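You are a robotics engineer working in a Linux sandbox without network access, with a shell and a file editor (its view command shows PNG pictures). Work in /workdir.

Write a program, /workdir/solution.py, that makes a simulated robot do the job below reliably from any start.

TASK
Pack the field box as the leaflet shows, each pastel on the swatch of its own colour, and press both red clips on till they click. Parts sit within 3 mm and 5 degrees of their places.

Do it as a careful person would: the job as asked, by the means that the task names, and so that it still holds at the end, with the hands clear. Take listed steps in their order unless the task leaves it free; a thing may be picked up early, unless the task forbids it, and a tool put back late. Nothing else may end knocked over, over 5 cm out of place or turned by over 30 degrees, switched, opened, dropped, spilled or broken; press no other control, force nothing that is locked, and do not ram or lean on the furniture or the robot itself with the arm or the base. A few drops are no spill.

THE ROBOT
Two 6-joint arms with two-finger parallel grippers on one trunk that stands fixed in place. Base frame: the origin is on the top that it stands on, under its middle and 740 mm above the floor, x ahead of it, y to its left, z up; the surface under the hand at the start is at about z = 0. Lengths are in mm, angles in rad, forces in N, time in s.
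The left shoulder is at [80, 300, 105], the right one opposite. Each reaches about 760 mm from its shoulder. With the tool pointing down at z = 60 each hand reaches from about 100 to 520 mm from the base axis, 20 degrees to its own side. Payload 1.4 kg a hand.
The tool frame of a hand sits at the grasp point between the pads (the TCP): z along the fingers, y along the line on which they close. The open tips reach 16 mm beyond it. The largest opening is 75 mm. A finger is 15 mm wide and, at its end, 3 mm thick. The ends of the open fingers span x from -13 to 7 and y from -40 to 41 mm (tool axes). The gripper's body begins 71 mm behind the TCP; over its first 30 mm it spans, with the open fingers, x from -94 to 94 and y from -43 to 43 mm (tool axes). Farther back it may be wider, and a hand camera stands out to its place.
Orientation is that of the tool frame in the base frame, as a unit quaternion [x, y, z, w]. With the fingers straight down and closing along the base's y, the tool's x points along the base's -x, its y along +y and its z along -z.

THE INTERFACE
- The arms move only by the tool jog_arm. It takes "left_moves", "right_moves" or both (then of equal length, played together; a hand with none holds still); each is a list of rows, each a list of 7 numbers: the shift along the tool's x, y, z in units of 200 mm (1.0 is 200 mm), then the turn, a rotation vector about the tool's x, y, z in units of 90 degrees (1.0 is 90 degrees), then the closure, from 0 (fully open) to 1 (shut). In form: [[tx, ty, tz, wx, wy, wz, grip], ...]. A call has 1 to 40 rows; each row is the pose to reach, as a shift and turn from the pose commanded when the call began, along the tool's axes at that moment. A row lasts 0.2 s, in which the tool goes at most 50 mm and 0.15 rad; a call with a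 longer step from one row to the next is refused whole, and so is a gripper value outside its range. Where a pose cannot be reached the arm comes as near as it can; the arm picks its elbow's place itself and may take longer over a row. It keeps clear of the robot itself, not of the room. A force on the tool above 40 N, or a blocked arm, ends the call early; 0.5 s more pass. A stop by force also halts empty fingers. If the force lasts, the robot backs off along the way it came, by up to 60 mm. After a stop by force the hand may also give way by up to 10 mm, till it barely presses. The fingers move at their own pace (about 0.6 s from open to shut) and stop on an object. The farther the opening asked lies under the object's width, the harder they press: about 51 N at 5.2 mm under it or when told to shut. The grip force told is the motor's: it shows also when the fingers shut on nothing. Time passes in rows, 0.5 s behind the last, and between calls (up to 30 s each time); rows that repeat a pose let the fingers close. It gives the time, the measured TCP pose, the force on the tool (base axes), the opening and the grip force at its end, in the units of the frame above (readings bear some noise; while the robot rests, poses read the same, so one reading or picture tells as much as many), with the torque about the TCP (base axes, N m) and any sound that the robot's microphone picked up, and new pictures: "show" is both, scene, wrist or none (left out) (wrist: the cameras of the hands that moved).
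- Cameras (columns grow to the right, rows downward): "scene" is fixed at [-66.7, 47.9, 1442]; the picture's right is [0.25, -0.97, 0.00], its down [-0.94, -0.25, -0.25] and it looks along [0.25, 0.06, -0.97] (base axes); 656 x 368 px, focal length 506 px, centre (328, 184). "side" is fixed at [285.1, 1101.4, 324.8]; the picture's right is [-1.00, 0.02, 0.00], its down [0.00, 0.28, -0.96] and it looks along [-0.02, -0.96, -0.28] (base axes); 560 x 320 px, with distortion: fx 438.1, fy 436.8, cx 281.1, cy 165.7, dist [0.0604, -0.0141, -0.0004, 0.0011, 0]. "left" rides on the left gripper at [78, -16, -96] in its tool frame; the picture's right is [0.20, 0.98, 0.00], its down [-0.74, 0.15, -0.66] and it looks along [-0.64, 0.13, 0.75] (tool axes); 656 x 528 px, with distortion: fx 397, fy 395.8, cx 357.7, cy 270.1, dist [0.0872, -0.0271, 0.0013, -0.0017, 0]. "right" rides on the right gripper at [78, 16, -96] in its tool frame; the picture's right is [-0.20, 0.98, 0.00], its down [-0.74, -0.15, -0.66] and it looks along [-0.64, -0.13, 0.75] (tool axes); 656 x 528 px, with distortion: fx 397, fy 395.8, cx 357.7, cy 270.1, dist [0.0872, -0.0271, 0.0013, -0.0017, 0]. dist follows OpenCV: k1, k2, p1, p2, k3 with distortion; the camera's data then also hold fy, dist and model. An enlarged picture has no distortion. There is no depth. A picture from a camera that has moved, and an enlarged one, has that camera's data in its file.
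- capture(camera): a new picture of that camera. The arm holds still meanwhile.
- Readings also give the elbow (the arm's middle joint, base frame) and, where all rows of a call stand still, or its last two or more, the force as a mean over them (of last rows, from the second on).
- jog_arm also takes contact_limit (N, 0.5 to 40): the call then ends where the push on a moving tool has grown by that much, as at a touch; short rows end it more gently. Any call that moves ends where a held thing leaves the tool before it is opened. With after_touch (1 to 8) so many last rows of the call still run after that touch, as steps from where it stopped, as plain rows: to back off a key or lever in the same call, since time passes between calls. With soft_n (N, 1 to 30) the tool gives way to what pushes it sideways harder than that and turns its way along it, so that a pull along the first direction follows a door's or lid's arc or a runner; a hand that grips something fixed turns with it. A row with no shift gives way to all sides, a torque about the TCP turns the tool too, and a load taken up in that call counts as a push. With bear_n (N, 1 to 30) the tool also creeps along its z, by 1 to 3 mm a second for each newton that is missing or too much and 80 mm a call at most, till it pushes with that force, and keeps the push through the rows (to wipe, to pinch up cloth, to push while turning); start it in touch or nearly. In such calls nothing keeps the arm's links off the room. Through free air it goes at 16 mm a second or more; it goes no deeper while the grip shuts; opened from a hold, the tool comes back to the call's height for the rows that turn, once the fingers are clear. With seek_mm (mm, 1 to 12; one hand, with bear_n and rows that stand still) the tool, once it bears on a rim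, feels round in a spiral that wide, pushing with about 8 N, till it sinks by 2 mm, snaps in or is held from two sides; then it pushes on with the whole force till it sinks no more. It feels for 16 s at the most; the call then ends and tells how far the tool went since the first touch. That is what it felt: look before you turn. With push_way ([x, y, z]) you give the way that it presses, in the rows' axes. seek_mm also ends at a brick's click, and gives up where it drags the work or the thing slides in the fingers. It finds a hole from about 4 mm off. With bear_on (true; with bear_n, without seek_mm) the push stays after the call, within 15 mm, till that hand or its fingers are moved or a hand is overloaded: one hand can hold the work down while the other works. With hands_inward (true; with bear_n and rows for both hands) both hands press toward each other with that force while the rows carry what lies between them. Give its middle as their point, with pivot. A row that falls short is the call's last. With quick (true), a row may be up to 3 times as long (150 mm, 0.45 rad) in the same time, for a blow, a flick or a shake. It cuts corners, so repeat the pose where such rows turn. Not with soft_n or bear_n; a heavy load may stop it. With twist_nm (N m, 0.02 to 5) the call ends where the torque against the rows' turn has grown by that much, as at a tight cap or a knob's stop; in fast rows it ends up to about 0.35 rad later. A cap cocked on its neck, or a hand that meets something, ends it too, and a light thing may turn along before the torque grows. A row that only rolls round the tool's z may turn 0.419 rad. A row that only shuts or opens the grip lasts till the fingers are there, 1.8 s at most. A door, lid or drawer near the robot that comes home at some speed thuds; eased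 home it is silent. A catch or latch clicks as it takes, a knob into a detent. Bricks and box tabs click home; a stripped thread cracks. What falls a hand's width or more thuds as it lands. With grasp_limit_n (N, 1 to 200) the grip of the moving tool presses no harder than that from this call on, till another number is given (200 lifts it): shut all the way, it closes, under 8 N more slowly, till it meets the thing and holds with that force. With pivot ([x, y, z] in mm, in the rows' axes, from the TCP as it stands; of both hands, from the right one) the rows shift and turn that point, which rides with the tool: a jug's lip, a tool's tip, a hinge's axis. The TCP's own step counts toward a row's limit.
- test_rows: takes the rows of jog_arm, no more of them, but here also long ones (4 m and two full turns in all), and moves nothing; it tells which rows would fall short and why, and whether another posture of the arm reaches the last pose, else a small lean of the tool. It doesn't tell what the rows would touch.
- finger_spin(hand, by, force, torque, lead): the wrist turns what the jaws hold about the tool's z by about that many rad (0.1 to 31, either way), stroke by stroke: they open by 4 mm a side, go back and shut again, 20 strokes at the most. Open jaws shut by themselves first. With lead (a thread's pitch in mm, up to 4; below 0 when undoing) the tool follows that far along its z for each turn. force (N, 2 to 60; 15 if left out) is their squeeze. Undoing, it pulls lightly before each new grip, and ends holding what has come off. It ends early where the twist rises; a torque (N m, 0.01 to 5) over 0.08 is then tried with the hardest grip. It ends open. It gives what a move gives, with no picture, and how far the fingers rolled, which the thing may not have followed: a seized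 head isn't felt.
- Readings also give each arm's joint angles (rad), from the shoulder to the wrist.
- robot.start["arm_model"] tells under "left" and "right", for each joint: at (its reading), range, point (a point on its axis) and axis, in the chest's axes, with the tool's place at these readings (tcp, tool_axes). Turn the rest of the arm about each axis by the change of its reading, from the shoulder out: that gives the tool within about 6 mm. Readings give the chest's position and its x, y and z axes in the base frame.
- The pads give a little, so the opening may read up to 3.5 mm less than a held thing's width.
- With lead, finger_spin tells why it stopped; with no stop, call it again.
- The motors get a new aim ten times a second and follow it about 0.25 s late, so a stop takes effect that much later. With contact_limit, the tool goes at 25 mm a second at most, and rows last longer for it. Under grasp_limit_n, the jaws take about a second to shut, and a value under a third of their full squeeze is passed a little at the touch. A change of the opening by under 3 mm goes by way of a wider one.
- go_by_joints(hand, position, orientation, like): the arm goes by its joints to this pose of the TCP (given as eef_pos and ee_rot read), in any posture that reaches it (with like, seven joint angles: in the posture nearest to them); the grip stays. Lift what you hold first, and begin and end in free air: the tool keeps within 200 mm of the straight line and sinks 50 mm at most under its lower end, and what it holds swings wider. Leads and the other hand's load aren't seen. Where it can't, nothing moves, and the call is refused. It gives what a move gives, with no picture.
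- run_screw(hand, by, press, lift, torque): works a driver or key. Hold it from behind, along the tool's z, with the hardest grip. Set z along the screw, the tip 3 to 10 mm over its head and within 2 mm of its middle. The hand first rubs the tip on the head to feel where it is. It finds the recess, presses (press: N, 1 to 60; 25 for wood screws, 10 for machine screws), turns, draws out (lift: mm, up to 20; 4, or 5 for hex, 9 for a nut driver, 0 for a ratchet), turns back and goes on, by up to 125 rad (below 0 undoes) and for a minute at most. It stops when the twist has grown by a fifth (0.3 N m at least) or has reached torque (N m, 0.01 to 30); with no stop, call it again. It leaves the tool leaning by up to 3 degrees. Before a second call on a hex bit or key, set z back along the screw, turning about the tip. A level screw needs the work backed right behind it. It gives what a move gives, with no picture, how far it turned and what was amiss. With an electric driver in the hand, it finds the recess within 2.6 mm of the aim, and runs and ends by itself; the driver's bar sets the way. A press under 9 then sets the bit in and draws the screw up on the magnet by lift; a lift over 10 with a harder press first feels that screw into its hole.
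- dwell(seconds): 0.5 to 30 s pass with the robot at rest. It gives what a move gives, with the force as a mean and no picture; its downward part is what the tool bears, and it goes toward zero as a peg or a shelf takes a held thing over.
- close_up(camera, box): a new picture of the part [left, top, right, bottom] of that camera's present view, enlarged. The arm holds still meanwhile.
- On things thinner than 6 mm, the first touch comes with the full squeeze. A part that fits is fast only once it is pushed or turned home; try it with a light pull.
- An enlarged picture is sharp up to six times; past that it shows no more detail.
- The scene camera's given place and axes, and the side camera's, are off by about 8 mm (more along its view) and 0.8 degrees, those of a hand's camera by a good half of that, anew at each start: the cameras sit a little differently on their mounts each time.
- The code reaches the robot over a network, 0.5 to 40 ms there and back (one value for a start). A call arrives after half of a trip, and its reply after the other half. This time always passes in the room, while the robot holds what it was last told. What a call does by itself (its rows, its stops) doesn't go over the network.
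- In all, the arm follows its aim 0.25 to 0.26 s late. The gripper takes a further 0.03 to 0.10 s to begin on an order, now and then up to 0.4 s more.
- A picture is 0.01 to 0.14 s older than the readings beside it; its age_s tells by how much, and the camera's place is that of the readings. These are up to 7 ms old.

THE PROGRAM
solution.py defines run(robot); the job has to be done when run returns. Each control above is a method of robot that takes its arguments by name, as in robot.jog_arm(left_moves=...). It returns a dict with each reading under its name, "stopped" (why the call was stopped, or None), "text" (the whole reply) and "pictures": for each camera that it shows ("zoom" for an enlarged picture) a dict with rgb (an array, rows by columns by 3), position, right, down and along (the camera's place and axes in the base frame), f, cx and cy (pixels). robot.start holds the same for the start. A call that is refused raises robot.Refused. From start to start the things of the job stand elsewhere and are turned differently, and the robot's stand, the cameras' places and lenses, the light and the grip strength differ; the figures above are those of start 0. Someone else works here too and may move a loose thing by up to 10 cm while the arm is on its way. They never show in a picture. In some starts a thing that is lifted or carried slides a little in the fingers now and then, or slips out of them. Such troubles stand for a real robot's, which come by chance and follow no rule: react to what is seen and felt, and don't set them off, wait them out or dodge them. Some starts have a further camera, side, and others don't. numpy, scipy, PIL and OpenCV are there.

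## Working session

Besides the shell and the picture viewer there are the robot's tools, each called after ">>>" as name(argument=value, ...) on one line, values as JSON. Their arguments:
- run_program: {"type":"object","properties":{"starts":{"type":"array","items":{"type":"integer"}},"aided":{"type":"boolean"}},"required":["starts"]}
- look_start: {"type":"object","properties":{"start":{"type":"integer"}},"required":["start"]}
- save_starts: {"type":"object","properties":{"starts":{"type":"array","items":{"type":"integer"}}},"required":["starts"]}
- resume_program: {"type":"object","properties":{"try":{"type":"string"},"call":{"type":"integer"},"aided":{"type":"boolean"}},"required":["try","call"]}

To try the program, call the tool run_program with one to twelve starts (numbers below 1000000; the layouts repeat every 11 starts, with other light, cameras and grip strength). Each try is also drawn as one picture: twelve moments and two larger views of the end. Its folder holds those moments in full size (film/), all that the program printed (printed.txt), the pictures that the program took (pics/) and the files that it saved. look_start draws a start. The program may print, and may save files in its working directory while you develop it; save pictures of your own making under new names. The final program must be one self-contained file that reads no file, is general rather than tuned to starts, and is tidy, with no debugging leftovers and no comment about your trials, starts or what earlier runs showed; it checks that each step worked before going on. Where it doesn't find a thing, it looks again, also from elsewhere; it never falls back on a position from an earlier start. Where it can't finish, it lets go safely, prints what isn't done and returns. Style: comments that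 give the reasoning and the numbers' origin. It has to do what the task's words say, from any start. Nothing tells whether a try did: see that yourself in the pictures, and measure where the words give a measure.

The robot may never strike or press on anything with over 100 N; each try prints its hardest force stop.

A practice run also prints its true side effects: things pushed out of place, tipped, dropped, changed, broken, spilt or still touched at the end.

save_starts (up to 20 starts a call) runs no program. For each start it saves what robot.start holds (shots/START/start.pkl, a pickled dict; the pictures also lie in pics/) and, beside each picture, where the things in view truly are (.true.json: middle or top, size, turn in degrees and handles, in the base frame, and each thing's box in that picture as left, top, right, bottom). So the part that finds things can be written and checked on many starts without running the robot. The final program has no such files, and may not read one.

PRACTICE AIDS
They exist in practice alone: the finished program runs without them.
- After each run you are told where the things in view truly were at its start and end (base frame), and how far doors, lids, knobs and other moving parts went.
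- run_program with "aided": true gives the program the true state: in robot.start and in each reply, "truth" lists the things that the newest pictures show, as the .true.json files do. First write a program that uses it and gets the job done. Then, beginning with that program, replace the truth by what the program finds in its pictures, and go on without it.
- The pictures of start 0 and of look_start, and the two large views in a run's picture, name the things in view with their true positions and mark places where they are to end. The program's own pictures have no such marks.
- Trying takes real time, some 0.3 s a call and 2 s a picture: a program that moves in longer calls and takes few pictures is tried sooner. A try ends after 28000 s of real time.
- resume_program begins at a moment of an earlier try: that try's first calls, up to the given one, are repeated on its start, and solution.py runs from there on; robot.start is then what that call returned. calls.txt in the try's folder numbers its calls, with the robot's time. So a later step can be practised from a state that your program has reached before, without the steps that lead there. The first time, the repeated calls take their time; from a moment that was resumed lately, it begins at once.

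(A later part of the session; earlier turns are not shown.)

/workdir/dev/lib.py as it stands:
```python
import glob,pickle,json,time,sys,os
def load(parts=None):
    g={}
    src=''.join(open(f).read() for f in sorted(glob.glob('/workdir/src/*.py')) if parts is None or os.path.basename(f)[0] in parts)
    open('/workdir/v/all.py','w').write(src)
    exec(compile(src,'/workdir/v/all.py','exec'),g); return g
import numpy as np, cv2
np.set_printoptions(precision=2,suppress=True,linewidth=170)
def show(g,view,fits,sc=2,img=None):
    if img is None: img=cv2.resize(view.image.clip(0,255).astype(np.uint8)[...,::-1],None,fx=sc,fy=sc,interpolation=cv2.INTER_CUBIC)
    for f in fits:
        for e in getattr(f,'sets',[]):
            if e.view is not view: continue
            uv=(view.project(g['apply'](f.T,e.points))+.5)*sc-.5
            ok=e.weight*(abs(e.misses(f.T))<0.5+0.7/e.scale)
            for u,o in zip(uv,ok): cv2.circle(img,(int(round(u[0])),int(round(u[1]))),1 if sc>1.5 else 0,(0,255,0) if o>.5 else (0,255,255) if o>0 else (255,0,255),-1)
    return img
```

```bash
cd /workdir; cat src/c_fit.py
```

```text
# ---------------------------------------------------------------- fitting models to pictures

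class View:
    """A picture without lens distortion, and the pose T of its camera."""

    def __init__(self, image, focal, centre, T, valid, gain=1.0):
        self.focal, self.centre = np.array(focal, float), np.array(centre, float)
        self.T, self.raw, self.valid, self.gain = T, image, valid, gain
        self.image = cv2.GaussianBlur(image / np.float32(gain), (0, 0), 0.7)    # against grain
        self.solids = []        # whatever hides the scene, as half-spaces in the camera's frame

    @classmethod
    def of(cls, picture, T=None, gain=1.0):
        image = picture['rgb']
        valid = np.ones(image.shape[:2], np.uint8)
        focal = picture['f'], picture.get('fy', picture['f'])
        centre = picture['cx'] - 0.5, picture['cy'] - 0.5       # OpenCV counts pixel middles
        if 'dist' in picture:
            K = np.array([[focal[0], 0, centre[0]], [0, focal[1], centre[1]], [0, 0, 1]])
            maps = cv2.initUndistortRectifyMap(K, np.array(picture['dist'], float), None, K,
                                               valid.shape[::-1], cv2.CV_32FC1)
            image = cv2.remap(image, *maps, cv2.INTER_CUBIC, borderMode=cv2.BORDER_REPLICATE)
            valid = cv2.remap(valid, *maps, cv2.INTER_NEAREST)
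        return cls(image, focal, centre, camera_pose(picture) if T is None else T, valid, gain)

    def project(self, points):
        p = apply(inv(self.T), points)
        return p[..., :2] / np.maximum(p[..., 2:], 1) * self.focal + self.centre

    def rays(self, pixels):
        xy = (np.asarray(pixels, float) - self.centre) / self.focal
        return np.concatenate([xy, np.ones_like(xy[..., :1])], -1) @ self.T[:3, :3].T

    def on_level(self, pixels, z):
        d = self.rays(pixels)
        return self.T[:3, 3] + d * (z - self.T[2, 3]) / np.minimum(d[..., 2:], -1e-3)

    def colours(self, pixels):
        return sample(self.image, pixels)

    def hide(self, T, solids):
        """From now on skip what lies behind these convex pieces, given in the frame T."""
        self.solids += [ConvexHull(apply(inv(self.T) @ T, s)).equations for s in solids]

    def sees(self, points, margin=1.0):
        seen = sample(self.valid, self.project(points), cv2.INTER_NEAREST) > 0
        p = apply(inv(self.T), points)
        for planes in self.solids:
            rate = p @ planes[:, :3].T
            t = (margin - planes[:, 3]) / np.where(abs(rate) < 1e-9, 1e-9, rate)
            enter = np.where(rate < 0, t, 0).max(1)
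            seen &= enter > np.where(rate >= 0, t, 1).min(1).clip(max=1)
        return seen & (p[:, 2] > 20)


def camera_pose(picture):
    U, _, V = np.linalg.svd(np.c_[picture['right'], picture['down'], picture['along']])
    return pose(picture['position'], U @ V)


def sample(image, pixels, mode=cv2.INTER_LINEAR):
    """The image's values at any array of pixels; 0 outside of it."""
    pixels = np.asarray(pixels, np.float32)
    shape = pixels.shape[:-1] + image.shape[2:]
    if not pixels.size:
        return np.zeros(shape, image.dtype)
    rows = pixels.reshape(-1, pixels.shape[-2] if pixels.ndim > 2 else 1, 2)
    return cv2.remap(image, rows, None, mode).reshape(shape)


def cast(blocks, eye, points):
    """For the rays from the eye through the points: the block hit first (-1: none), and
    the colour seen there, with upright faces at 0.6 of a top face's brightness."""
    d = points - eye
    slope = (1 / np.where(abs(d) < 1e-9, 1e-9, d)).T
    depth, which, top = np.full(len(d), np.inf), np.full(len(d), -1), np.zeros(len(d), bool)
    for k, b in enumerate(blocks):
        low, high = (b[:3] - eye)[:, None] * slope, (b[3:6] - eye)[:, None] * slope
        near = np.minimum(low, high)
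        enter = near.max(0)
        hit = (enter <= np.maximum(low, high).min(0)) & (enter > 0) & (enter < depth)
        depth[hit], which[hit], top[hit] = enter[hit], k, near[2, hit] == enter[hit]
    return which, blocks[which, 6:9] * np.where(top, 1, 0.6)[:, None]


def likeness(seen, colour):
    """1 where a colour seen could be this one, shaded or with some glare; toward 0 where not."""
    colour = np.asarray(colour, np.float32)
    hue, tint = (c - c.mean(-1, keepdims=True) for c in (seen, colour))
    level = (seen.mean(-1) + 10) / (colour.mean(-1) + 10)
    shade = level.clip(0.4, 1.4)
    size = np.linalg.norm(tint, axis=-1)
    share = ((hue * tint).sum(-1) / (size ** 2 + 1)).clip(0.55 * shade.clip(max=1), 1.3 * shade)
    off = np.linalg.norm(hue - share[..., None] * tint, axis=-1)
    allowed = 4 + shade * (0.09 * colour.mean(-1) + 0.14 * size)
    return 1 / (1 + (off / allowed) ** 4 + (np.log(level / shade) / 0.35) ** 2)


class Edges:
    """Points on the edges of a model that a view should show, with the colours on both sides."""

    def __init__(self, view, T, points, along, outward, inner, outer):
        keep = view.sees(apply(T, points + outward)) & view.sees(apply(T, points - outward))
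        self.view = view
        self.points, self.along, self.outward = points[keep], along[keep], outward[keep]
        self.inner, self.outer = inner[keep], outer[keep]       # outer is nan where not known

    @classmethod
    def of_blocks(cls, view, T, blocks, others=None):
        """The blocks' edges every 3 mm; `others` hide and back them but are not fitted."""
        eye = apply(inv(T), view.T[:3, 3])
        rows = []
        for k, b in enumerate(blocks):
            for axis in range(3):
                half = (b[3 + axis] - b[axis]) / 2 - b[9] - 1
                count = int(half / 1.5)
                steps = ((np.arange(count) + 0.5) / max(count, 1) * 2 - 1) * half
                rows.append(grid([k], [axis], [-1, 1], [-1, 1], steps))
        k, axis, s1, s2, step = np.vstack(rows).T
        k, axis = k.astype(int), axis.astype(int)
        b, along = blocks[k], np.eye(3)[axis]
        n1, n2 = np.eye(3)[(axis + 1) % 3] * s1[:, None], np.eye(3)[(axis + 2) % 3] * s2[:, None]
        radius = b[:, 9:]
        core = (b[:, :3] + b[:, 3:6]) / 2 + along * step[:, None]
        core += ((b[:, 3:6] - b[:, :3]) / 2 - radius) * (n1 + n2)
        front1, front2 = (((eye - core) * n).sum(1, keepdims=True) > radius for n in (n1, n2))
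        outward = unit(np.cross(along, eye - core))
        outward *= np.sign((outward * np.where(front1, n2, n1)).sum(1, keepdims=True))
        # A rounded edge shows at its middle between two faces in view, else at its outline.
        points = core + radius * np.where(front1 & front2, (n1 + n2) / np.sqrt(2), outward)
        keep = (front1 | front2)[:, 0]
        keep[keep] = view.sees(apply(T, points[keep]))
        k, points, along, outward, radius = (a[keep] for a in (k, points, along, outward, radius))

        scene = blocks if others is None else np.vstack([blocks, others])
        pixel = np.linalg.norm(points - eye, axis=1, keepdims=True) / view.focal[0]
        keep = cast(scene, eye, points - outward * 0.05)[0] == k
        points, along, outward, radius, pixel = (a[keep] for a in (points, along, outward, radius, pixel))
        inner = cast(scene, eye, points - outward * 1.6 * pixel)[1]
        behind, outer = cast(scene, eye, points + outward * (1.6 * pixel + 0.42 * radius))
        keep = (behind < 0) | (np.linalg.norm(outer - inner, axis=1) > 20)
        outer[behind < 0] = np.nan
        return cls(view, T, *(a[keep] for a in (points, along, outward, inner, outer)))

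    def scan(self, T, reach):
        """Rate the places up to `reach` mm to both sides of each point as its edge (0 to 1)."""
        view, R = self.view, T[:3, :3]
        points = apply(T, self.points)
        self.at = view.project(points)
        tangent = unit(view.project(points + 0.1 * self.along @ R.T) - self.at)
        self.normal = tangent[:, ::-1] * [-1, 1]
        rate = ((view.project(points + 0.1 * self.outward @ R.T) - self.at) * self.normal).sum(1)
        self.normal *= np.sign(rate)[:, None]
        self.scale = abs(rate) * 10                                     # pixels per mm
        n = int(2 * reach * np.median(self.scale)) + 2
        self.offsets = np.arange(-n, n + 1) / 2                         # half-pixel steps
        line = self.at[:, None] + np.arange(-n - 5, n + 6)[:, None] / 2 * self.normal[:, None]
        seen = sum(view.colours(line + a * tangent[:, None]) for a in (-1.5, 0, 1.5)) / 3
        step = seen[:, 7:-3] - seen[:, 3:-7]
        known = ~np.isnan(self.outer[:, 0])
        self.strength = np.empty(step.shape[:2], np.float32)
        # Between two known colours the step must go the right way; against an unknown
        # background, the inner side must have the part's colour and the outer rather not.
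        change = (self.outer - self.inner)[known]
        full = np.linalg.norm(change, axis=1, keepdims=True).clip(40, 110) * 0.3
        self.strength[known] = (step[known] * unit(change)[:, None]).sum(2).clip(0) / full
        like = likeness(seen[~known], self.inner[~known, None])
        self.strength[~known] = (np.linalg.norm(step[~known], axis=2) / 18
                                 * like[:, :-10] * (1 - 0.5 * like[:, 10:]))
        inside = sample(view.valid, line, cv2.INTER_NEAREST)
        self.strength *= inside[:, :-10] * inside[:, 10:]

    def match(self, T, reach):
        """The plane through the camera and the best edge near each point, and a weight."""
        self.scan(T, reach)
        s, index = self.strength, np.arange(len(self.at))
        peak = (s[:, 1:-1] >= s[:, :-2]) & (s[:, 1:-1] > s[:, 2:])
        near = np.exp(-(self.offsets[1:-1] / (reach * self.scale[:, None] + 1)) ** 2)
        merit = peak * s[:, 1:-1].clip(max=1.5) * near
        k = merit.argmax(1) + 1
        before, best, after = s[index, k - 1], s[index, k], s[index, k + 1]
        offset = self.offsets[k] + ((before - after) / (before - 2 * best + after - 1e-9) / 4).clip(-1, 1)
        rays = self.view.rays(self.at + offset[:, None] * self.normal)
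        self.planes = unit(np.cross(rays, self.along @ T[:3, :3].T))
        self.weight = (merit.max(1) > 0) * ((best - 0.2) / 0.6).clip(0, 1)

    def misses(self, T):
        return ((apply(T, self.points) - self.view.T[:3, 3]) * self.planes).sum(1)


class Fit:
    """The pose T of a model that best explains the edges in some views, near a guess.

    `edges` gives the model's Edges for a view and a pose. `doubt` holds the standard deviations
    of the guess in the model's own axes. `support` is the share of the edges that were found
    where they should be; `sure` is the inverse covariance that the views alone give.
    """

    def __init__(self, views, edges, guess, doubt, start=None, reach=4.0, normal=2):
        self.T = guess if start is None else start
        self.support, self.count, self.sure = 0.0, 0, np.zeros((6, 6))
        for stage, width in enumerate([reach * 0.7 ** k for k in range(9) if reach * 0.7 ** k > 1] + [0.8]):
            if stage % 3 == 0:
                self.sets = [e for e in (edges(v, self.T) for v in views) if len(e.points) > 3]
                if not self.sets:
                    return
                if stage == 0 and start is None:
                    self.T = self.search(doubt, normal)
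            for e in self.sets:
                e.match(self.T, width)
            for _ in range(3):
                self.improve(guess, doubt, width / 2)
        found = np.concatenate([e.weight * (abs(e.misses(self.T)) < 0.5 + 0.7 / e.scale) for e in self.sets])
        self.support, self.count = found.mean(), len(found)

    def search(self, doubt, normal):
        """Try all shifts and turns within 2.5 deviations in the plane across one of the model's
        axes: the ground's plane for a part that lies, the pads' plane for one that is held."""
        e = self.sets[0]
        lever = np.r_[1, 1, 1, np.linalg.norm(np.cross(e.points[:, None], np.eye(3)), axis=2).max(0)]
        ways = [(normal + 1) % 3, (normal + 2) % 3, normal + 3]
        span = 2.5 * (doubt * lever)[ways]
        pitch = max(1.0, span.max() / 9)
        tries = grid(*(np.arange(-(s // pitch), s // pitch + 1) * pitch for s in span)) / lever[ways]
        e.scan(self.T, np.hypot(*span[:2]) + span[2] / 2)
        pick = slice(None, None, len(e.points) // 300 + 1)
        width = int(pitch * np.median(e.scale)) * 2 + 1
        merit = cv2.blur(cv2.dilate(e.strength[pick].clip(max=1), np.ones((1, width))), (width, 1))
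        rates = np.c_[e.outward, np.cross(e.points, e.outward)][:, ways] * e.scale[:, None] * 2
        columns = (tries @ rates[pick].T + len(e.offsets) / 2).astype(int).clip(0, len(e.offsets) - 1)
        score = merit[np.arange(len(merit)), columns].mean(1)
        step = np.zeros(6)
        step[ways] = tries[(score - 0.004 * ((tries / doubt[ways]) ** 2).sum(1)).argmax()]
        return self.T @ nudge(step)

    def improve(self, guess, doubt, tolerance):
        """One robust Gauss-Newton step. A point counts as good to 0.7 mm, although it is found
        far more finely, because neighbours share the model's errors."""
        self.sure, pull = np.zeros((6, 6)), np.zeros(6)
        for e in self.sets:
            miss, normals = e.misses(self.T), e.planes @ self.T[:3, :3]
            J = np.c_[normals, np.cross(e.points, normals)]
            weight = e.weight / (1 + (miss / tolerance) ** 2) / 0.7 ** 2
            self.sure += J.T @ (J * weight[:, None])
            pull -= J.T @ (weight * miss)
        pull += gap(self.T, guess) / doubt ** 2
        self.T = self.T @ nudge(np.linalg.solve(self.sure + np.diag(doubt ** -2.0), pull))


def fit_blocks(views, blocks, guess, doubt, others=None, **options):
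    return Fit(views, lambda v, T: Edges.of_blocks(v, T, blocks, others), guess, doubt, **options)
```

```bash
cd /workdir; cat src/d_find.py; cat dev/hook.py; cat dev/rs.py; cat dev/ov.sh dev/tr.sh; ls dev runs
```

```text
# ---------------------------------------------------------------- finding parts anywhere

class Overhead(View):
    """Pictures from one place, joined and turned into a view straight down on a region."""
    LEVEL = 20          # about the height of the parts' tops
    PIXEL = 1.25        # mm; a divider's top is then five pixels wide

    def __init__(self, views, low, high):
        eye = views[0].T[:3, 3]
        size = tuple(int(n) for n in (np.array(high) - low) / self.PIXEL)
        focal = (eye[2] - self.LEVEL) / self.PIXEL
        self.T, self.focal = pose(eye) @ turn(x=180), np.array([focal, focal])
        self.centre = np.array([eye[0] - low[0], high[1] - eye[1]]) / self.PIXEL
        image, valid = np.zeros((size[1], size[0], 3), np.uint8), np.zeros(size[::-1], np.uint8)
        rays = self.rays([(0, 0), (1, 0), (0, 1)])
        for v in views:
            K = np.array([[v.focal[0], 0, v.centre[0]], [0, v.focal[1], v.centre[1]], [0, 0, 1]])
            H = K @ v.T[:3, :3].T @ np.c_[rays[1] - rays[0], rays[2] - rays[0], rays[0]]
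            inner = cv2.erode(v.valid, np.ones((5, 5)), borderValue=0)
            seen = cv2.warpPerspective(inner, H, size, flags=cv2.WARP_INVERSE_MAP) > 0
            image[seen] = cv2.warpPerspective(v.raw, H, size, flags=cv2.WARP_INVERSE_MAP | cv2.INTER_CUBIC)[seen]
            valid[seen] = 1
        super().__init__(image, self.focal, self.centre, self.T, valid, views[0].gain)
        self.known, self.leaflets = np.zeros_like(valid), np.zeros_like(valid)      # not searched
        # For 16 directions: how clear an edge runs across it at or next to each pixel, 0 to 15.
        gx, gy = (cv2.Sobel(self.image, cv2.CV_32F, *d, scale=1 / 8) for d in ((1, 0), (0, 1)))
        xx, xy, yy = (cv2.transform(a * b, np.ones((1, 3))) for a, b in ((gx, gx), (gx, gy), (gy, gy)))
        self.across = []
        for angle in np.arange(16) * np.pi / 16:
            c, s = float(np.cos(angle)), float(np.sin(angle))
            power = 3 * (c * c * xx + 2 * c * s * xy + s * s * yy) - 2 * (xx + yy)
            clear = np.sqrt(power.clip(0))
            clear = (16.5 * clear / (clear + 7)).clip(max=15).astype(np.uint8)
            self.across.append(cv2.dilate(clear, np.ones((3, 3))))

    def rule_out(self, T, blocks):
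        """Nothing else is to be found where this thing lies."""
        self.hide(T, corners(blocks))
        outline = cv2.convexHull(self.project(apply(T, corners(blocks))).reshape(-1, 2).astype(np.int32))
        cv2.fillConvexPoly(self.known, outline, 1)

    def rectangles(self, top, count, ground=BOARD_TOP / 2):
        """The best places for the top face of this block, as (score, pose) with its part
        standing at that height. An edge behind a known thing counts as half seen."""
        level = top[5] + ground
        half = (top[3:5] - top[9] / 3) * self.focal[0] / (self.T[2, 3] - level)
        pad = int(np.hypot(*half)) + 2
        maps = [np.pad(np.where(self.known, 8, m), pad) for m in self.across]
        rows, columns = self.valid.shape
        best, which = np.zeros((rows, columns), np.uint16), np.zeros((rows, columns), np.uint8)
        angles = np.linspace(0, np.pi, int(min(half[0], 70) * 1.2), endpoint=False)
        for index, angle in enumerate(angles):
            axes = np.array([[np.cos(angle), np.sin(angle)], [-np.sin(angle), np.cos(angle)]])
            pairs = []
            for k in (0, 1):
                edge = maps[int(round(angle / np.pi * 16) + 8 * k) % 16]
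                sides = []
                for sign in (-1, 1):
                    total = np.zeros((rows, columns), np.uint8)
                    for t in np.linspace(-1, 1, 8) * max(half[1 - k] - 3, 0.5):
                        u, v = np.round(pad + sign * half[k] * axes[k] + t * axes[1 - k]).astype(int)
                        total += edge[v:v + rows, u:u + columns]
                    sides.append(total)
                pairs.append(cv2.multiply(*sides, scale=1 / 60))
            score = cv2.multiply(*pairs, dtype=cv2.CV_16U)
            which = cv2.max(which, cv2.compare(score, best, cv2.CMP_GT) & index)
            best = cv2.max(best, score)
        best[cv2.erode(self.leaflets | self.known, np.ones((7, 7))) > 0] = 0
        found = []
        for _ in range(count):
            _, score, _, (u, v) = cv2.minMaxLoc(best)
            cv2.circle(best, (u, v), int(min(half[1], 12)) + 3, 0, -1)
            place = self.on_level((u, v), level) - [0, 0, top[5]]
            found.append(((score / 240 ** 2) ** 0.25, pose(place) @ turn(z=-np.degrees(angles[which[v, u]]))))
        return found


class Plan(Overhead):
    """The scene camera's view of the table, which also tells free ground from clutter."""

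    def __init__(self, views, low, high):
        super().__init__(views, low, high)
        self.grounds = self.bare_ground()
        if self.grounds[1].any():       # the board serves as the colour reference
            self.image *= np.float32(BOARD / np.median(self.image[self.grounds[1] > 0], 0)).clip(0.6, 1.6)
        self.stands = []        # pose and blocks of the leaflets and of the wall behind them
        self.find_leaflets()

    def bare_ground(self):
        """Masks of the two commonest tints within the arms' easy reach: table and board.
        Tints are used since shadows and patches of sun change them little."""
        smooth = cv2.blur(self.image, (3, 3)) + 3
        tint = (smooth[..., :2] / smooth.sum(2, keepdims=True) * 200).astype(np.uint8)
        rest = (self.valid > 0) & (smooth[..., 1] > 35)
        reach = int(self.project((500, 0, self.LEVEL))[0])
        masks = []
        for _ in range(2):
            counts = cv2.calcHist([tint[:, :reach]], [0, 1], rest[:, :reach].astype(np.uint8), [200, 200], [0, 200] * 2)
            peak = np.array(cv2.minMaxLoc(cv2.GaussianBlur(counts, (0, 0), 1))[3][::-1])
            mask = rest & (np.linalg.norm((tint - peak.astype(np.float32)) / [6, 3.5], axis=2) < 1)
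            masks.append((np.linalg.norm(peak - 200 * np.array(BOARD[:2]) / sum(BOARD)), mask))
            rest = rest & ~mask
        return [mask.astype(np.uint8) for _, mask in sorted(masks, key=lambda m: -m[0])]

    def find_leaflets(self):
        """A leaflet is a big patch of white beyond the board, with holes where its pictures are.
        It is 300 mm high and leans back by 33 degrees from its lower edge, toward a wall."""
        white = self.image.min(2) > np.maximum(0.82 * self.image.max(2), 112)
        white = cv2.morphologyEx(white & ~(self.grounds[0] | self.grounds[1]), cv2.MORPH_OPEN, np.ones((3, 3)))
        outlines = cv2.findContours(cv2.dilate(white, np.ones((3, 3))), cv2.RETR_EXTERNAL, cv2.CHAIN_APPROX_SIMPLE)[0]
        for hull in map(cv2.convexHull, outlines):
            if cv2.contourArea(hull) > 5000 and self.on_level(hull.mean((0, 1)), 0)[0] > 300:
                cv2.fillConvexPoly(self.leaflets, hull, 1)
                outline = self.on_level(cv2.approxPolyDP(hull, 6, True)[:, 0], 0)
                foot = outline[outline[:, 0] < outline[:, 0].min() + 25]
                T = pose((foot[:, 0].mean(), 0, 0))
                sheet = block((0, 150), (foot[:, 1].min(), foot[:, 1].max()), (0, 300), PAPER)
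                self.stands += [(T @ turn(y=33), np.array([sheet])),
                                (T, np.array([block((175, 400), 2000, (0, 1000), PAPER)]))]

    def ground_shares(self, points):
        """How many of these points show the bare table, and how many the bare board."""
        pixels = self.project(points)
        return np.array([sample(mask, pixels, cv2.INTER_NEAREST).mean() for mask in self.grounds])

    def even(self, points):
        """Whether no edge runs through these points."""
        pixels = self.project(points)
        return (np.max([sample(m, pixels, cv2.INTER_NEAREST) for m in self.across[::2]], 0) > 7).mean() < 0.04

    def grounded(self, T, blocks):
        """T moved along the line of sight to the height of the ground round the part."""
        table, board = self.ground_shares(apply(T, ring(blocks))) + 0.01
        sight = T[:3, 3] - self.T[:3, 3]
        return pose(sight * (BOARD_TOP * board / (table + board) - T[2, 3]) / sight[2]) @ T

    def map_clutter(self):
        """Note how far it is to the big things that are neither ground nor known."""
        other = self.valid & ~(self.grounds[0] | self.grounds[1] | cv2.dilate(self.known, np.ones((5, 5))))
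        other = cv2.morphologyEx(other & ~self.leaflets, cv2.MORPH_CLOSE, np.ones((5, 5)))
        other = cv2.morphologyEx(other, cv2.MORPH_OPEN, np.ones((29, 29)))      # stains are smaller
        self.clutter = cv2.distanceTransform((other == 0).astype(np.uint8), cv2.DIST_L2, 3) * self.PIXEL

    def clutter_gap(self, points):
        """How far points keep from the leaflets and from that clutter: cloths, 45 mm high."""
        pixels = self.project(points * [1, 1, 0]).clip(0, np.array(self.valid.shape[::-1]) - 1.01)
        return min([np.maximum(sample(self.clutter, pixels), points[:, 2] - 45).min()]
                   + [block_gap(points, T, blocks) for T, blocks in self.stands])


def colour_at(view, T, x, y, z):
    """The median colour on a patch of a part, or None where it is hidden."""
    points = apply(T, grid(x, y, [z]))
    points = points[view.sees(points)]
    return np.median(view.colours(view.project(points)), 0) if len(points) > 3 else None


def swatch_colours(view, box):
    return [colour_at(view, box, np.linspace(x - 13, x + 13, 9), [y - 3, y, y + 3], SWATCH) for x, y in POCKETS]


def colour_distance(seen, colour):
    """In deviations. Sun and shade change the brightness by some 13 %, the tint by some 5 %."""
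    sheen = 15 + 0.3 * np.max(colour, -1, keepdims=True)      # swamps a strong colour's weak channels
    d = np.log(seen + sheen) - np.log(colour + sheen)
    level = d.mean(-1, keepdims=True)
    return np.sqrt((((d - level) / 0.05) ** 2).sum(-1) + (level[..., 0] / 0.13) ** 2)


def surface(view, T, blocks):
    """Points spread over the box that are in view, and the colours that they should show."""
    points = grid(np.arange(-150, 151, 5.3), np.arange(-90, 91, 4.1), [FOAM_TOP])
    points = points[view.sees(apply(T, points), 3)]
    which, colours = cast(blocks, apply(inv(T), view.T[:3, 3]), points)
    return apply(T, points[which >= 0]), colours[which >= 0]


def camera_gain(view, T):
    """By how much a camera shows the empty box's foam and walls brighter, per colour."""
    points, colours = surface(view, T, BOX)
    plain = (colours == FOAM).all(1) | (colours == WALNUT).all(1)
    return view.gain * np.median(view.colours(view.project(points[plain])) / colours[plain], 0)


def colour_misfit(seen, colours):
    """The share of many points whose tint or relative brightness is wrong, from logarithms."""
    level = (seen - colours).mean(-1, keepdims=True)
    tint = (((seen - colours - level) / 0.2) ** 2).sum(-1, keepdims=True)
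    return (tint + ((level - np.median(level, -2, keepdims=True)) / 0.5) ** 2).clip(max=1).mean((-2, -1))


def pocket_off(view, T, blocks):
    """Whether the box's colours fit better one pocket or one bay away, where edges look the same."""
    misfits = []
    for shift in ((0, 0, 0), (0, ROW, 0), (0, -ROW, 0), (BAY, 0, 0), (-BAY, 0, 0)):
        points, colours = surface(view, T @ pose(shift), blocks)
        seen = view.colours(view.project(points))
        misfits.append(colour_misfit(np.log(seen + 15), np.log(colours + 15)) if len(points) > 100 else 1)
    return min(misfits) < 0.8 * misfits[0]


def match_box(view, T, blocks, doubt):
    """The pose near T at which the box's colours fit the picture best. Its edges alone would not
    do from afar, since they repeat with the pockets. Random poses are tried, the best kept and
    varied, each time by less; a variation is sized by how far it moves the picture."""
    points, colours = surface(view, T, blocks)
    if len(points) < 50:
        return T
    random = np.random.default_rng(0)
    pick = random.permutation(len(points))[:350]
    points, colours = apply(inv(T), points[pick]), np.log(colours[pick] + 15).astype(np.float32)
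    rates = np.array([view.project(apply(T @ nudge(step / 100), points)) - view.project(apply(T, points))
                      for step in np.diag(doubt)]).reshape(6, -1) * 100

    def misfit(image, steps):
        moves = steps * doubt
        placed = points @ Rotation.from_rotvec(moves[:, 3:]).as_matrix().transpose(0, 2, 1) + moves[:, None, :3]
        return colour_misfit(sample(image, view.project(apply(T, placed))), colours) + 0.001 * (steps ** 2).sum(1)
    best = np.zeros((1, 6))
    for pixels, count in ((1000, 5000), (16, 2000), (11, 1500), (7, 1000), (4, 600), (2, 400)):
        shape = np.linalg.inv(rates @ rates.T / len(points) / (pixels / 2) ** 2 + np.eye(6))
        steps = np.resize(best, (count, 6)) + random.multivariate_normal(np.zeros(6), shape, count)
        image = np.log(cv2.GaussianBlur(view.image, (0, 0), min(pixels / 4, 4)) + 15)
        costs = np.concatenate([misfit(image, some) for some in np.split(steps, count // 50)])
        best = steps[np.argsort(costs)[:count // 50]]
    return T @ nudge(best[0] * doubt)


def footprint(blocks, margin, step=6.0):
    """Points that cover the ground under these blocks and a margin round them."""
    low, high = blocks[:, :2].min(0) - margin, blocks[:, 3:5].max(0) + margin
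    return grid(*(np.linspace(a, b, int((b - a) / step) + 2) for a, b in zip(low, high)), [0])


def ring(blocks):
    points = footprint(blocks, 16)
    return points[(abs(points[:, :2]) > blocks[:, 3:5].max(0) + 7).any(1)]


def top_points(part):
    """Points on the face that a part is searched by, clear of its edges."""
    x, y, z = part.mark[3:6]
    return grid(np.linspace(5 - x, x - 5, 9), np.linspace(-1, 1, 3) * max(y - 5, 1), [z])


def paint(view, points):
    """The colour of a patch and how mottled it is (1: as by grain), or None if it is mostly hidden.
    A part is of one colour all over, which tells it from swatches and print."""
    seen = view.colours(view.project(points[view.sees(points)]))
    if len(seen) < 0.35 * len(points):
        return None, np.inf
    colour = np.median(seen, 0)
    return colour, np.percentile(np.linalg.norm(seen - colour, axis=1), 75) / (0.06 * colour.max() + 5)


def sightings(plan, parts):
    """Where the plan shows these parts of one kind: a pose or None for each."""
    model = parts[0]
    patch, surround = top_points(model), ring(model.blocks)
    colours = np.array([p.mark[6:9] for p in parts])
    found = []
    for shape, T in plan.rectangles(model.mark, 250 if model.kind in ('pastel', 'cover') else 60):
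        colour, mottle = paint(plan, apply(T, patch))
        # Bare ground round it tells a part from pictures on the leaflets and from the box.
        cost = 8 * (1 - shape) + 8 * max(0.55 - plan.ground_shares(apply(T, surround)).sum(), 0)
        if colour is not None:
            found.append((cost + min(mottle, 3) + min(colour_distance(colour, colours).min(), 3), cost, colour, T))
    kept = []
    for _, cost, colour, T in sorted(found, key=lambda f: f[0])[:3 * len(parts) + 10]:
        blocks = pastel_blocks(colour) if model.kind == 'pastel' else model.blocks
        fit = fit_blocks([plan], blocks, plan.grounded(T, blocks), spread(2.5, 2, 1, 2, 3, 3), reach=3)
        colour, mottle = paint(plan, apply(fit.T, patch))
        if colour is not None:
            kept.append((cost + 1.5 * mottle + 8 * (1 - fit.support), colour, fit.T))
    kept.sort(key=lambda f: f[0] + colour_distance(f[1], colours).min())
    apart = []
    for cost, colour, T in kept:
        size = model.blocks[:, 3:5].max(0) * [1.7, 1.5] + [0, 3]
        if all((abs(apply(inv(other), T[:3, 3])[:2]) > size).any() for _, _, other in apart):
            apart.append((cost, colour, T))
    costs = np.array([cost + colour_distance(colour, colours) for cost, colour, _ in apart]).reshape(-1, len(parts))
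    for column, part in enumerate(parts):       # parts that look alike keep their places
        for row, (_, _, T) in enumerate(apart):
            costs[row, column] -= 0.2 * (part.T is not None and np.linalg.norm(gap(part.T, T)[:3]) < 20)
    costs = np.vstack([costs, np.full((len(parts),) * 2, 11.0)])        # rows for "not seen"
    rows, columns = linear_sum_assignment(costs)
    poses = [None] * len(parts)
    for row, column in zip(rows, columns):
        poses[column] = apart[row][2] if row < len(apart) else None
    return poses




# ================= DEV HOOK
import pickle as _pk, time as _tm, traceback as _tb, sys as _sys
np.set_printoptions(precision=2,suppress=True,linewidth=200)
_LOG=[]; _N=[0]; _T0=_tm.time(); _TXT=open('trace.txt','w')
def _p(*a): print(f'[{_N[0]}]',*a,file=_TXT,flush=True)
def _who(n=2):
    f=_sys._getframe(n); o=[]
    while f and len(o)<3:
        if f.f_code.co_name[0] not in '_<' and f.f_code.co_name not in('go','drive','travel','fit_blocks'): o.append(f.f_code.co_name)
        f=f.f_back
    return '<'.join(o[:2])
def _six(d): return '(%.1f %.1f %.1f | %.1f %.1f %.1f)'%(*d[:3],*np.degrees(d[3:]))
class _Rec:
    def __init__(s,robot):
        s._r=robot; s.start=robot.start; s.Refused=robot.Refused; s._note('start',{},robot.start)
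    def _note(s,name,kw,r):
        for k,p in r.get('pictures',{}).items(): p['_file']=f'{_N[0]:03d}_{k}'
        _LOG.append(('call',_N[0],name,kw,{k:({c:{a:b for a,b in p.items() if a!='rgb'} for c,p in v.items()} if k=='pictures' else v) for k,v in r.items()}))
    def __getattr__(s,name):
        f=getattr(s._r,name)
        def call(**kw):
            _N[0]+=1; r=f(**kw); s._note(name,kw,r); ('heard' in r and r['heard']!='snap') and _p('SOUND',r['heard']); return r
        return call
_of=View.of.__func__
def _vof(cls,picture,T=None,gain=1.0):
    v=_of(cls,picture,T,gain); v._meta={a:b for a,b in picture.items() if a!='rgb'}; return v
View.of=classmethod(_vof)
_fb=fit_blocks
def fit_blocks(views,blocks,guess,doubt,others=None,**o):
    t=_tm.process_time(); f=_fb(views,blocks,guess,doubt,others,**o); v=views[0]
    if hasattr(v,'_meta'):
        _LOG.append(('fit',_N[0],_who(),dict(meta=v._meta,T=v.T,gain=v.gain,solids=list(v.solids),blocks=blocks,guess=guess,doubt=doubt,others=others,o=o,out=f.T,support=f.support)))
        sd=np.sqrt(np.diag(np.linalg.inv(f.sure+np.diag(doubt**-2.)))) 
        _p('  fit',_who(),'sup %.2f n%d'%(f.support,f.count),'d',_six(gap(guess,f.T)),'sd',_six(sd),'t%.1f'%(_tm.process_time()-t))
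    return f
_dr=Arm.drive
def _drive(s,path,look=False,**o):
    try: _dr(s,path,look,**o)
    finally:
        T=s.tool(); G=s.tool(path[-1]); R=s.reply
        snd=['HEARD '+str(R['heard'])] if 'heard' in R else []
        _p(s.name[0],_who(),'n%d'%len(path),'at',T[:3,3].round(),'err',_six(np.r_[T[:3,3]-G[:3,3],rotvec(T[:3,:3]@G[:3,:3].T)]),'F',np.round(R[s.name+'_contact_force']),'w%.1f'%s.opening,'t%.0f'%R['time_s'],*snd)
Arm.drive=_drive
_ap=apparent
def apparent(view,part,T,seat):
    a=_ap(view,part,T,seat); _p('SEATED',part.name,round(a,1)); return a
_lo=Job.lower
def _lower(s,arm,seat):
    r=_lo(s,arm,seat); _p('LOWER' if r else 'MISSED',arm.part.name,'%.1f %.1f'%stray(arm.part,arm.tool()@arm.held,arm.box@seat)); return r
Job.lower=_lower
_hu=Job.hunt
def _hunt(s,part):
    _p('HUNT',part.name); _hu(s,part); _p('HUNT found',part.T[:3,3].round(),np.degrees(rotvec(part.T[:3,:3])).round())
Job.hunt=_hunt
_si=Setback.__init__
def _sinit(s,*a): _si(s,*a); _p('SETBACK',*a)
Setback.__init__=_sinit
_so=Survey.solve_offsets
def _solve(s,sights,guess,doubt):
    _so(s,sights,guess,doubt); _p('offsets',*[np.degrees(a.offsets).round(1) for a in s.arms],'box',s.box[:3,3].round(1),np.degrees(rotvec(s.box[:3,:3])).round(1))
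    if len(sights)>=8 and doubt[2]<1:
        for arm,q,seen in sights: _p('    res',arm.name[0],q.round(2),_six(gap(s.box,arm.tool(q)@arm.mount@seen)))
Survey.solve_offsets=_solve
_sv=Survey.survey
def _survey(s,*a,**k):
    _sv(s,*a,**k); _LOG.append(('survey',_N[0],dict(fix=s.fix,box=s.box,parts=[(p.name,p.T,p.packed) for p in s.parts]))); P=s.plan; img=P.raw[...,::-1].copy(); img[P.clutter==0]//=2; img[P.leaflets>0]//=np.array([1,2,2],np.uint8)
    for T,b in s.things():
        cv2.polylines(img,[cv2.convexHull(P.project(apply(T,corners(b))).reshape(-1,2).astype(np.int32))],True,(0,255,255),1)
    cv2.imwrite('plan_%03d.jpg'%_N[0],np.rot90(img).copy())
    _p('survey box',s.box[:3,3].round(1),round(heading(s.box),1),'missing',[p.name for p in s.parts if p.T is None and not p.packed])
Survey.survey=_survey
_ch=Scene.choose
def _choose(s,part,arms):
    a,g=_ch(s,part,arms); _p('CHOOSE',part.name,a.name,'at',part.T[:3,3].round(),'side',g.side,'pitch',g.pitch,'cost %.1f'%g.cost,'open %.0f'%g.opening,'room %.1f'%s.room(apply(part.T@g.reach,hand_points(g.opening)),part)); return a,g
Scene.choose=_choose
def _state(j):
    r=lambda a:np.round(a,6).tolist()
    return dict(fix=r(j.fix),box=r(j.box),racks=[r(T) for T in j.racks],parts=[(p.name,r(p.seat),p.packed) for p in j.parts],arms=[(r(a.offsets),r(a.mount),r(a.gain),r(a.aim),a.closure) for a in j.arms])
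_pack=Job.pack
def _pk2(s,part):
    _LOG.append(('state',_N[0],_state(s))); _p('PACK',part.name); return _pack(s,part)
Job.pack=_pk2
def _resume(S):
    ai=Arm.__init__
    def init(s,robot,name):
        class R: start=dict(robot.start,pictures={name:dict(position=[0,0,0],right=[1,0,0],down=[0,1,0],along=[0,0,1])})
        ai(s,R,name); s.robot=robot
    Arm.__init__=init
    def prepare(j):
        j.fix,j.box,j.racks=np.array(S['fix']),np.array(S['box']),[np.array(T) for T in S.get('racks',[])]
        by={p.name:p for p in j.parts}; j.parts=[by[n] for n,_,_ in S['parts']]
        for p,(n,seat,packed) in zip(j.parts,S['parts']):
            p.packed=packed
            if p.kind=='pastel': p.seat=np.array(seat)
        for a,(o,m,g,aim,c) in zip(j.arms,S['arms']):
            a.offsets,a.mount,a.gain,a.closure=np.array(o),np.array(m),np.array(g),min(c,.9); a.sync()
        j.level_known=True; j.survey()
    Job.prepare=prepare
_run=run
def run(robot):
    try: _run(_Rec(robot))
    except BaseException: _p(_tb.format_exc()); print(_tb.format_exc()[-600:])
    finally:
        _pk.dump(_LOG,open('log.pkl','wb')); print('calls',_N[0],'real %.0f cpu %.0f'%(_tm.time()-_T0,_tm.process_time()))
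"""rebuild the Job of a run at a call"""
from rf import *
g=load(); globals().update({k:v for k,v in g.items() if k[0]!='_'})
def rebuild(run,n):
    d,L=loadrun(run); S=[l for l in L if l[0]=='state' and l[1]<=n][-1][2]; sv=[l for l in L if l[0]=='survey' and l[1]<=n][-1]
    class R: start=L[0][4]
    j=Job(R); j.fix,j.box,j.racks=np.array(S['fix']),np.array(S['box']),[np.array(T) for T in S['racks']]
    by={p.name:p for p in j.parts}; j.parts=[by[x[0]] for x in S['parts']]; Ts={x[0]:x[1] for x in sv[2]['parts']}
    for p,(nm,seat,packed) in zip(j.parts,S['parts']): p.packed=packed; p.seat=np.array(seat); p.T=Ts[nm]
    for a,(o,m,gn,aim,c) in zip(j.arms,S['arms']): a.offsets,a.mount,a.gain,a.aim,a.box=np.array(o),np.array(m),np.array(gn),np.array(aim),j.box
    mid=j.box[1,3]*.5+100; j.plan=Plan(scene_views(g,d,L,sv[1],j.fix),(-20,mid-640),(740,mid+640)); j.plan.rule_out(j.box,BOX_HULL)
    for p in j.parts:
        if p.T is not None: j.plan.rule_out(p.T,p.blocks)
        if p.packed: p.T=None
    j.plan.map_clutter(); j.level_known=True
    return j,by
def why(j,arm,T,opening,part):
    q=arm.joints(T,0.06)
    if q is None: return 'joints %s'%(None if inverse(arm.base,T) is None else (inverse(arm.base,T)-arm.offsets).round(2))
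    pts=arm.body(q,opening)
    return 'clut %.0f stands %s robot %.0f things %.0f low %.0f'%(j.plan.clutter_gap(pts),[round(block_gap(pts,*s)) for s in j.plan.stands],block_gap(pts,np.eye(4),ROBOT),min(block_gap(pts,*t) for t in j.things(part)),pts[:,2].min())
#!/bin/bash
# overview of a run: setbacks, surveys with missing parts, sounds, doubtful seats
for r in "$@"; do for d in /workdir/runs/$r*; do echo "== $(basename $d) $(tail -2 $d/printed.txt | tr '\n' ' ' | cut -c1-150)"; awk '/SETBACK|SOUND|Traceback|Error|MISSED|HUNT/ {print substr($0,1,110)} /survey box/ && !/missing \[\]/ && !/divider 1.*divider 2.*pink/ {print substr($0,1,140)} /SEATED/ {if ($NF>1.9) print}' $d/trace.txt; done; done
#!/bin/bash
# tr.sh run from to
awk -v a=$2 -v b=$3 '{n=substr($1,2,length($1)-2)+0; if(n>=a&&n<=b)print}' /workdir/runs/$1*/trace.txt | grep -v "rest<" | sed -E 's/ sd \([^)]*\)//; s/ t[0-9]+\.[0-9]$//; s/<[a-z_]+ / /; s/\. +/ /g' | cut -c1-${4:-135}
dev:
ba.py
e1.py
e2.py
e3.py
e4.py
e5.py
ed.py
fit0.py
hook.py
k0.py
kin.py
lib.py
mv.py
ov.sh
replay.py
rf.py
rr.py
rs.py
t1.py
t10.py
t11.py
t12.py
t13.py
t14.py
t15.py
t16.py
t17.py
t18.py
t19.py
t2.py
t20.py
t21.py
t22.py
t23.py
t24.py
t25.py
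t26.py
t27.py
t28.py
t29.py
t3.py
t30.py
t31.py
t32.py
t33.py
t34.py
t35.py
t36.py
t37.py
t38.py
t39.py
t4.py
t40.py
t41.py
t42.py
t43.py
t44.py
t45.py
t46.py
t5.py
t6.py
t7.py
t8.py
t9.py
tr.sh
vis0.py
x1.py
x2.py

runs:
002_start0
003_start0
004_start0
005_start0
006_start0
007_start0
008_start0
009_start11
009_start12
009_start13
009_start14
009_start15
009_start16
009_start17
009_start18
009_start19
009_start20
009_start21
010_start0
011_start0
012_start0
013_start0
014_start0
015_start1
015_start2
015_start3
015_start4
016_start1
016_start2
016_start3
016_start5
016_start6
016_start8
017_start8
018_start8
```

```bash
cd /workdir; ls runs/016_start1 runs/016_start1/film; cat dev/rr.py dev/rf.py dev/ed.py; dev/ov.sh 016 | head -150
```

```text
runs/016_start1:
calls.txt
film
film.png
log.pkl
pics
plan_011.jpg
plan_037.jpg
plan_096.jpg
plan_124.jpg
plan_184.jpg
plan_209.jpg
plan_278.jpg
plan_311.jpg
plan_327.jpg
plan_360.jpg
plan_375.jpg
plan_424.jpg
plan_440.jpg
plan_497.jpg
plan_554.jpg
plan_567.jpg
plan_581.jpg
printed.txt
solution.py
trace.txt

runs/016_start1/film:
00_0s.png
01_122s.png
02_309s.png
03_603s.png
04_856s.png
05_1149s.png
06_1451s.png
07_1729s.png
08_1967s.png
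09_2044s.png
10_2295s.png
11_2421s.png
"""overlays across runs with logged results: rr.py run:n,n run:n ... [scale] ; crop to the top 430 rows"""
from rf import *
g=load('abcde'); sc=1.; ims=[]; args=sys.argv[1:]
if ':' not in args[-1]: sc=float(args.pop())
for a in args:
    r,ns=a.split(':'); d,L=loadrun(r)
    for n in map(int,ns.split(',')):
        img=None
        for l in L:
            if l[0]=='fit' and l[1]==n:
                v,f=refit(g,d,l[3]); img=show(g,v,[f],sc,img)
        if img is None: img=cv2.resize(cv2.imread([f for k,f in FILES[d].items() if k.startswith(f'{n:03d}_')][0]),None,fx=sc,fy=sc)
        img=img[:int(400*sc),int(80*sc):int(570*sc)].copy(); cv2.putText(img,r[-2:]+':'+str(n),(5,20),0,.7,(255,255,255),2); ims.append(img)
cv2.imwrite('/workdir/v/r.png',tile(ims,max(1,int(2000/ims[0].shape[1]))))
"""replay fits: rf.py RUN out.png call[,call..] [scale]"""
from lib import *
def loadrun(run):
    d=glob.glob(f'/workdir/runs/{run}*')[0] if not os.path.isdir(run) else run
    L=pickle.load(open(d+'/log.pkl','rb')); names=[p['_file'] for l in L if l[0]=='call' for k,p in sorted(l[4].get('pictures',{}).items())]
    files=sorted(glob.glob(d+'/pics/*.png'),key=lambda f:(int(os.path.basename(f).split('_')[0]),f))
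    if len(names)!=len(files): print('pics mismatch',len(names),len(files))
    FILES[d]=dict(zip(names,files)); return d,L
FILES={}
def pic(d,meta):
    p=dict(meta); p['rgb']=cv2.imread(FILES[d][meta['_file']])[...,::-1].copy(); return p
def mkview(g,d,a):
    v=g['View'].of(pic(d,a['meta']),a['T'],a['gain']); v.solids=list(a['solids']); return v
def six(d): return '(%.1f %.1f %.1f | %.1f %.1f %.1f)'%(*d[:3],*np.degrees(d[3:]))
def refit(g,d,a,**o):
    v=mkview(g,d,a); return v,g['fit_blocks']([v],a['blocks'],a['guess'],a['doubt'],a['others'],**{**a['o'],**o})
def tile(ims,cols):
    h=max(i.shape[0] for i in ims); w=max(i.shape[1] for i in ims)
    out=np.zeros((h*((len(ims)-1)//cols+1),w*min(cols,len(ims)),3),np.uint8)
    for k,i in enumerate(ims): out[k//cols*h:k//cols*h+i.shape[0],k%cols*w:k%cols*w+i.shape[1]]=i
    return out
if __name__=='__main__':
    g=load('abcde'); d,L=loadrun(sys.argv[1]); sc=float(sys.argv[3]) if len(sys.argv)>3 else 1; ims=[]
    for n in map(int,sys.argv[2].split(',')):
        img=None
        for l in L:
            if l[0]=='fit' and l[1]==n:
                v,f=refit(g,d,l[3]); print(n,l[2],'%.2f was %.2f'%(f.support,l[3]['support']),six(g['gap'](l[3]['guess'],f.T)))
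                img=show(g,v,[f],sc,img)
        if img is None: img=cv2.resize(cv2.imread([f for k,f in FILES[d].items() if k.startswith(f'{n:03d}_')][0]),None,fx=sc,fy=sc)
        img=img[:int(430*sc)].copy(); cv2.putText(img,str(n),(5,20),0,.7,(255,255,255),2); ims.append(img)
    cv2.imwrite('/workdir/v/r.png',tile(ims,max(1,int(2000/ims[0].shape[1]))))
def scene_views(g,d,L,n,fix=np.eye(4)):
    """views of the last scene capture at or before call n"""
    C=[l for l in L if l[0]=='call' and l[1]<=n]; k=max(i for i,l in enumerate(C) if l[2]=='capture'); V=[]
    for l in C[k:]:
        if l[2] not in('capture','close_up'): break
        p=pic(d,list(l[4]['pictures'].values())[0]); V.append(g['View'].of(p,V[0].T if V else fix@g['camera_pose'](p)))
    return V
def sub(f,a,b):
    f=[x for x in __import__('glob').glob('/workdir/src/%s*.py'%f)][0] if len(f)==1 else f
    s=open(f).read(); assert s.count(a)==1,(f,s.count(a),a); open(f,'w').write(s.replace(a,b))
def span(f,a,b,new):
    f=[x for x in __import__('glob').glob('/workdir/src/%s*.py'%f)][0] if len(f)==1 else f
    s=open(f).read(); i=s.index(a); j=s.index(b,i) if b else len(s); open(f,'w').write(s[:i]+new+s[j:])
== 016_start1 not done: ['yellow pastel', 'white pastel', 'cover 1', 'cover 2', 'cover 3', 'clip 1', 'clip 2'] calls 662 real 6542 cpu 3463 
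[86] SETBACK the fingers missed the orange pastel
[113] SETBACK the fingers missed the orange pastel
[140] SETBACK no free spot for the yellow pastel
[146] SETBACK no free spot for the yellow pastel
[150] SETBACK no free spot for the yellow pastel
[150] SETBACK no free spot for the yellow pastel
[154] SETBACK no free spot for the yellow pastel
[154] SETBACK no free spot for the yellow pastel
[158] SETBACK no free spot for the yellow pastel
[159] SOUND thud
[174] SETBACK the fingers missed the blue pastel
[199] SETBACK the fingers missed the teal pastel
[243] MISSED black pastel 0.5 9.8
[245] MISSED black pastel 1.2 9.7
[248] MISSED black pastel 1.3 9.8
[268] SETBACK the fingers missed the brown pastel
[290] MISSED brown pastel 2.4 17.4
[300] SETBACK the fingers missed the brown pastel
[316] SETBACK the fingers missed the brown pastel
[336] MISSED brown pastel 2.6 8.2
[350] SETBACK the fingers missed the grey pastel
[365] SETBACK the fingers missed the grey pastel
[399] MISSED white pastel 4.3 9.4
[403] MISSED white pastel 2.9 9.5
[406] MISSED white pastel 5.8 9.6
[414] SETBACK the fingers missed the white pastel
[429] SETBACK the fingers missed the white pastel
[449] MISSED white pastel 6.1 10.0
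[451] MISSED white pastel 5.1 10.5
[455] MISSED white pastel 4.2 9.8
[470] MISSED white pastel 4.2 9.8
[472] MISSED white pastel 5.7 9.6
[477] MISSED white pastel 1.0 9.5
[486] SETBACK the fingers missed the white pastel
[509] MISSED white pastel 3.9 9.5
[513] MISSED white pastel 5.3 9.5
[516] MISSED white pastel 4.7 9.6
[546] SETBACK no grip on the white pastel serves to pack it
[558] SETBACK the fingers missed the yellow pastel
[571] SETBACK the fingers missed the yellow pastel
[585] SETBACK no free spot for the yellow pastel
[590] SETBACK no free spot for the yellow pastel
[590] SETBACK no free spot for the yellow pastel
[594] SETBACK no free spot for the yellow pastel
[604] MISSED white pastel 1.9 9.9
[606] MISSED white pastel 3.7 9.9
[611] MISSED white pastel 2.6 9.8
[622] SETBACK the fingers missed the white pastel
[632] SETBACK the fingers missed the white pastel
[639] SETBACK no free spot for the yellow pastel
[644] SETBACK the fingers missed the white pastel
[651] SETBACK no free spot for the yellow pastel
[657] SETBACK the fingers missed the white pastel
[662] SETBACK no free spot for the yellow pastel
== 016_start2 not done: ['clip 1'] calls 1061 real 4247 cpu 622 
[46] SETBACK the fingers missed the teal pastel
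[129] MISSED pink pastel 0.9 9.0
[142] SETBACK the fingers missed the red pastel
[166] MISSED red pastel 3.5 -1.5
[171] MISSED red pastel 2.1 6.8
[174] MISSED red pastel 6.2 7.2
[200] MISSED orange pastel 1.5 9.2
[202] MISSED orange pastel 2.8 8.0
[205] MISSED orange pastel 4.4 9.7
[215] SETBACK the fingers missed the orange pastel
[257] SETBACK the fingers missed the purple pastel
[274] SETBACK the fingers missed the purple pastel
[315] MISSED blue pastel 2.0 8.5
[317] MISSED blue pastel 3.2 9.0
[319] MISSED blue pastel 5.5 9.4
[327] SETBACK the fingers missed the blue pastel
[344] SETBACK the fingers missed the blue pastel
[403] SETBACK the fingers missed the black pastel
[420] SETBACK the fingers missed the black pastel
[439] SETBACK the fingers missed the black pastel
[463] SETBACK the black pastel is not in the fingers as it should be
[488] SETBACK the fingers missed the brown pastel
[504] SETBACK the fingers missed the brown pastel
[526] MISSED brown pastel 2.7 7.7
[529] MISSED brown pastel 2.4 12.9
[532] MISSED brown pastel 2.9 13.5
[565] SETBACK the fingers missed the white pastel
[625] SETBACK the box is not where it was
[633] SETBACK the box is not where it was
[638] SETBACK no free spot for the cover 2
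[645] SETBACK the box is not where it was
[663] MISSED cover 2 2.6 4.8
[664] SETBACK the box is not where it was
[720] MISSED clip 1 0.5 19.8
[725] MISSED clip 1 6.6 2.7
[728] MISSED clip 1 2.2 13.9
[744] SETBACK the box is not where it was
[753] SETBACK the box is not where it was
[779] SETBACK the box is not where it was
[810] MISSED clip 1 5.5 4.7
[815] MISSED clip 1 3.4 6.6
[818] MISSED clip 1 3.7 13.5
[833] MISSED clip 1 5.8 3.1
[837] MISSED clip 1 4.1 3.3
[842] MISSED clip 1 6.0 3.1
[856] MISSED clip 1 4.2 2.6
[861] MISSED clip 1 5.3 4.6
[864] MISSED clip 1 2.9 4.4
[878] MISSED clip 1 4.2 17.8
[881] MISSED clip 1 4.6 4.0
[884] MISSED clip 1 4.5 2.3
[889] SETBACK no grip on the clip 1 serves to pack it
[910] MISSED clip 2 1.6 17.9
[912] MISSED clip 2 0.7 18.8
[916] MISSED clip 2 1.7 18.5
[929] SETBACK the box is not where it was
[954] MISSED clip 1 4.1 16.9
[955] SETBACK the box is not where it was
[969] MISSED clip 1 2.9 14.1
[974] MISSED clip 1 4.3 14.0
[977] SETBACK the box is not where it was
[1009] SETBACK the box is not where it was
[1038] SETBACK the box is not where it was
== 016_start3 not done: ['clip 1', 'clip 2'] calls 777 real 3469 cpu 541 
[64] SETBACK the fingers missed the pink pastel
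[78] SETBACK the fingers missed the pink pastel
[93] SETBACK the fingers missed the pink pastel
[133] SETBACK the fingers missed the red pastel
[160] SETBACK the fingers missed the orange pastel
[178] MISSED orange pastel 1.6 7.7
[181] MISSED orange pastel 2.0 8.8
[183] MISSED orange pastel 3.9 5.1
[243] SETBACK the fingers missed the teal pastel
[269] SETBACK the fingers missed the green pastel
[284] SETBACK the fingers missed the green pastel
[318] MISSED black pastel 1.0 6.2
[320] MISSED black pastel 0.4 6.4
[323] MISSED black pastel 1.2 6.4
[382] MISSED white pastel 0.2 9.5
[435] SETBACK the box is not where it was
[444] SETBACK the box is not where it was
[471] SETBACK the box is not where it was
[494] SETBACK the box is not where it was
[532] SETBACK the box is not where it was
[540] SETBACK the box is not where it was
[564] SETBACK the box is not where it was
[588] SETBACK the box is not where it was
[612] SETBACK the box is not where it was
[619] SETBACK the box is not where it was
[643] SETBACK the box is not where it was
[671] SETBACK the box is not where it was
[697] SETBACK the box is not where it was
[705] SETBACK the box is not where it was
[733] SETBACK the box is not where it was
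```

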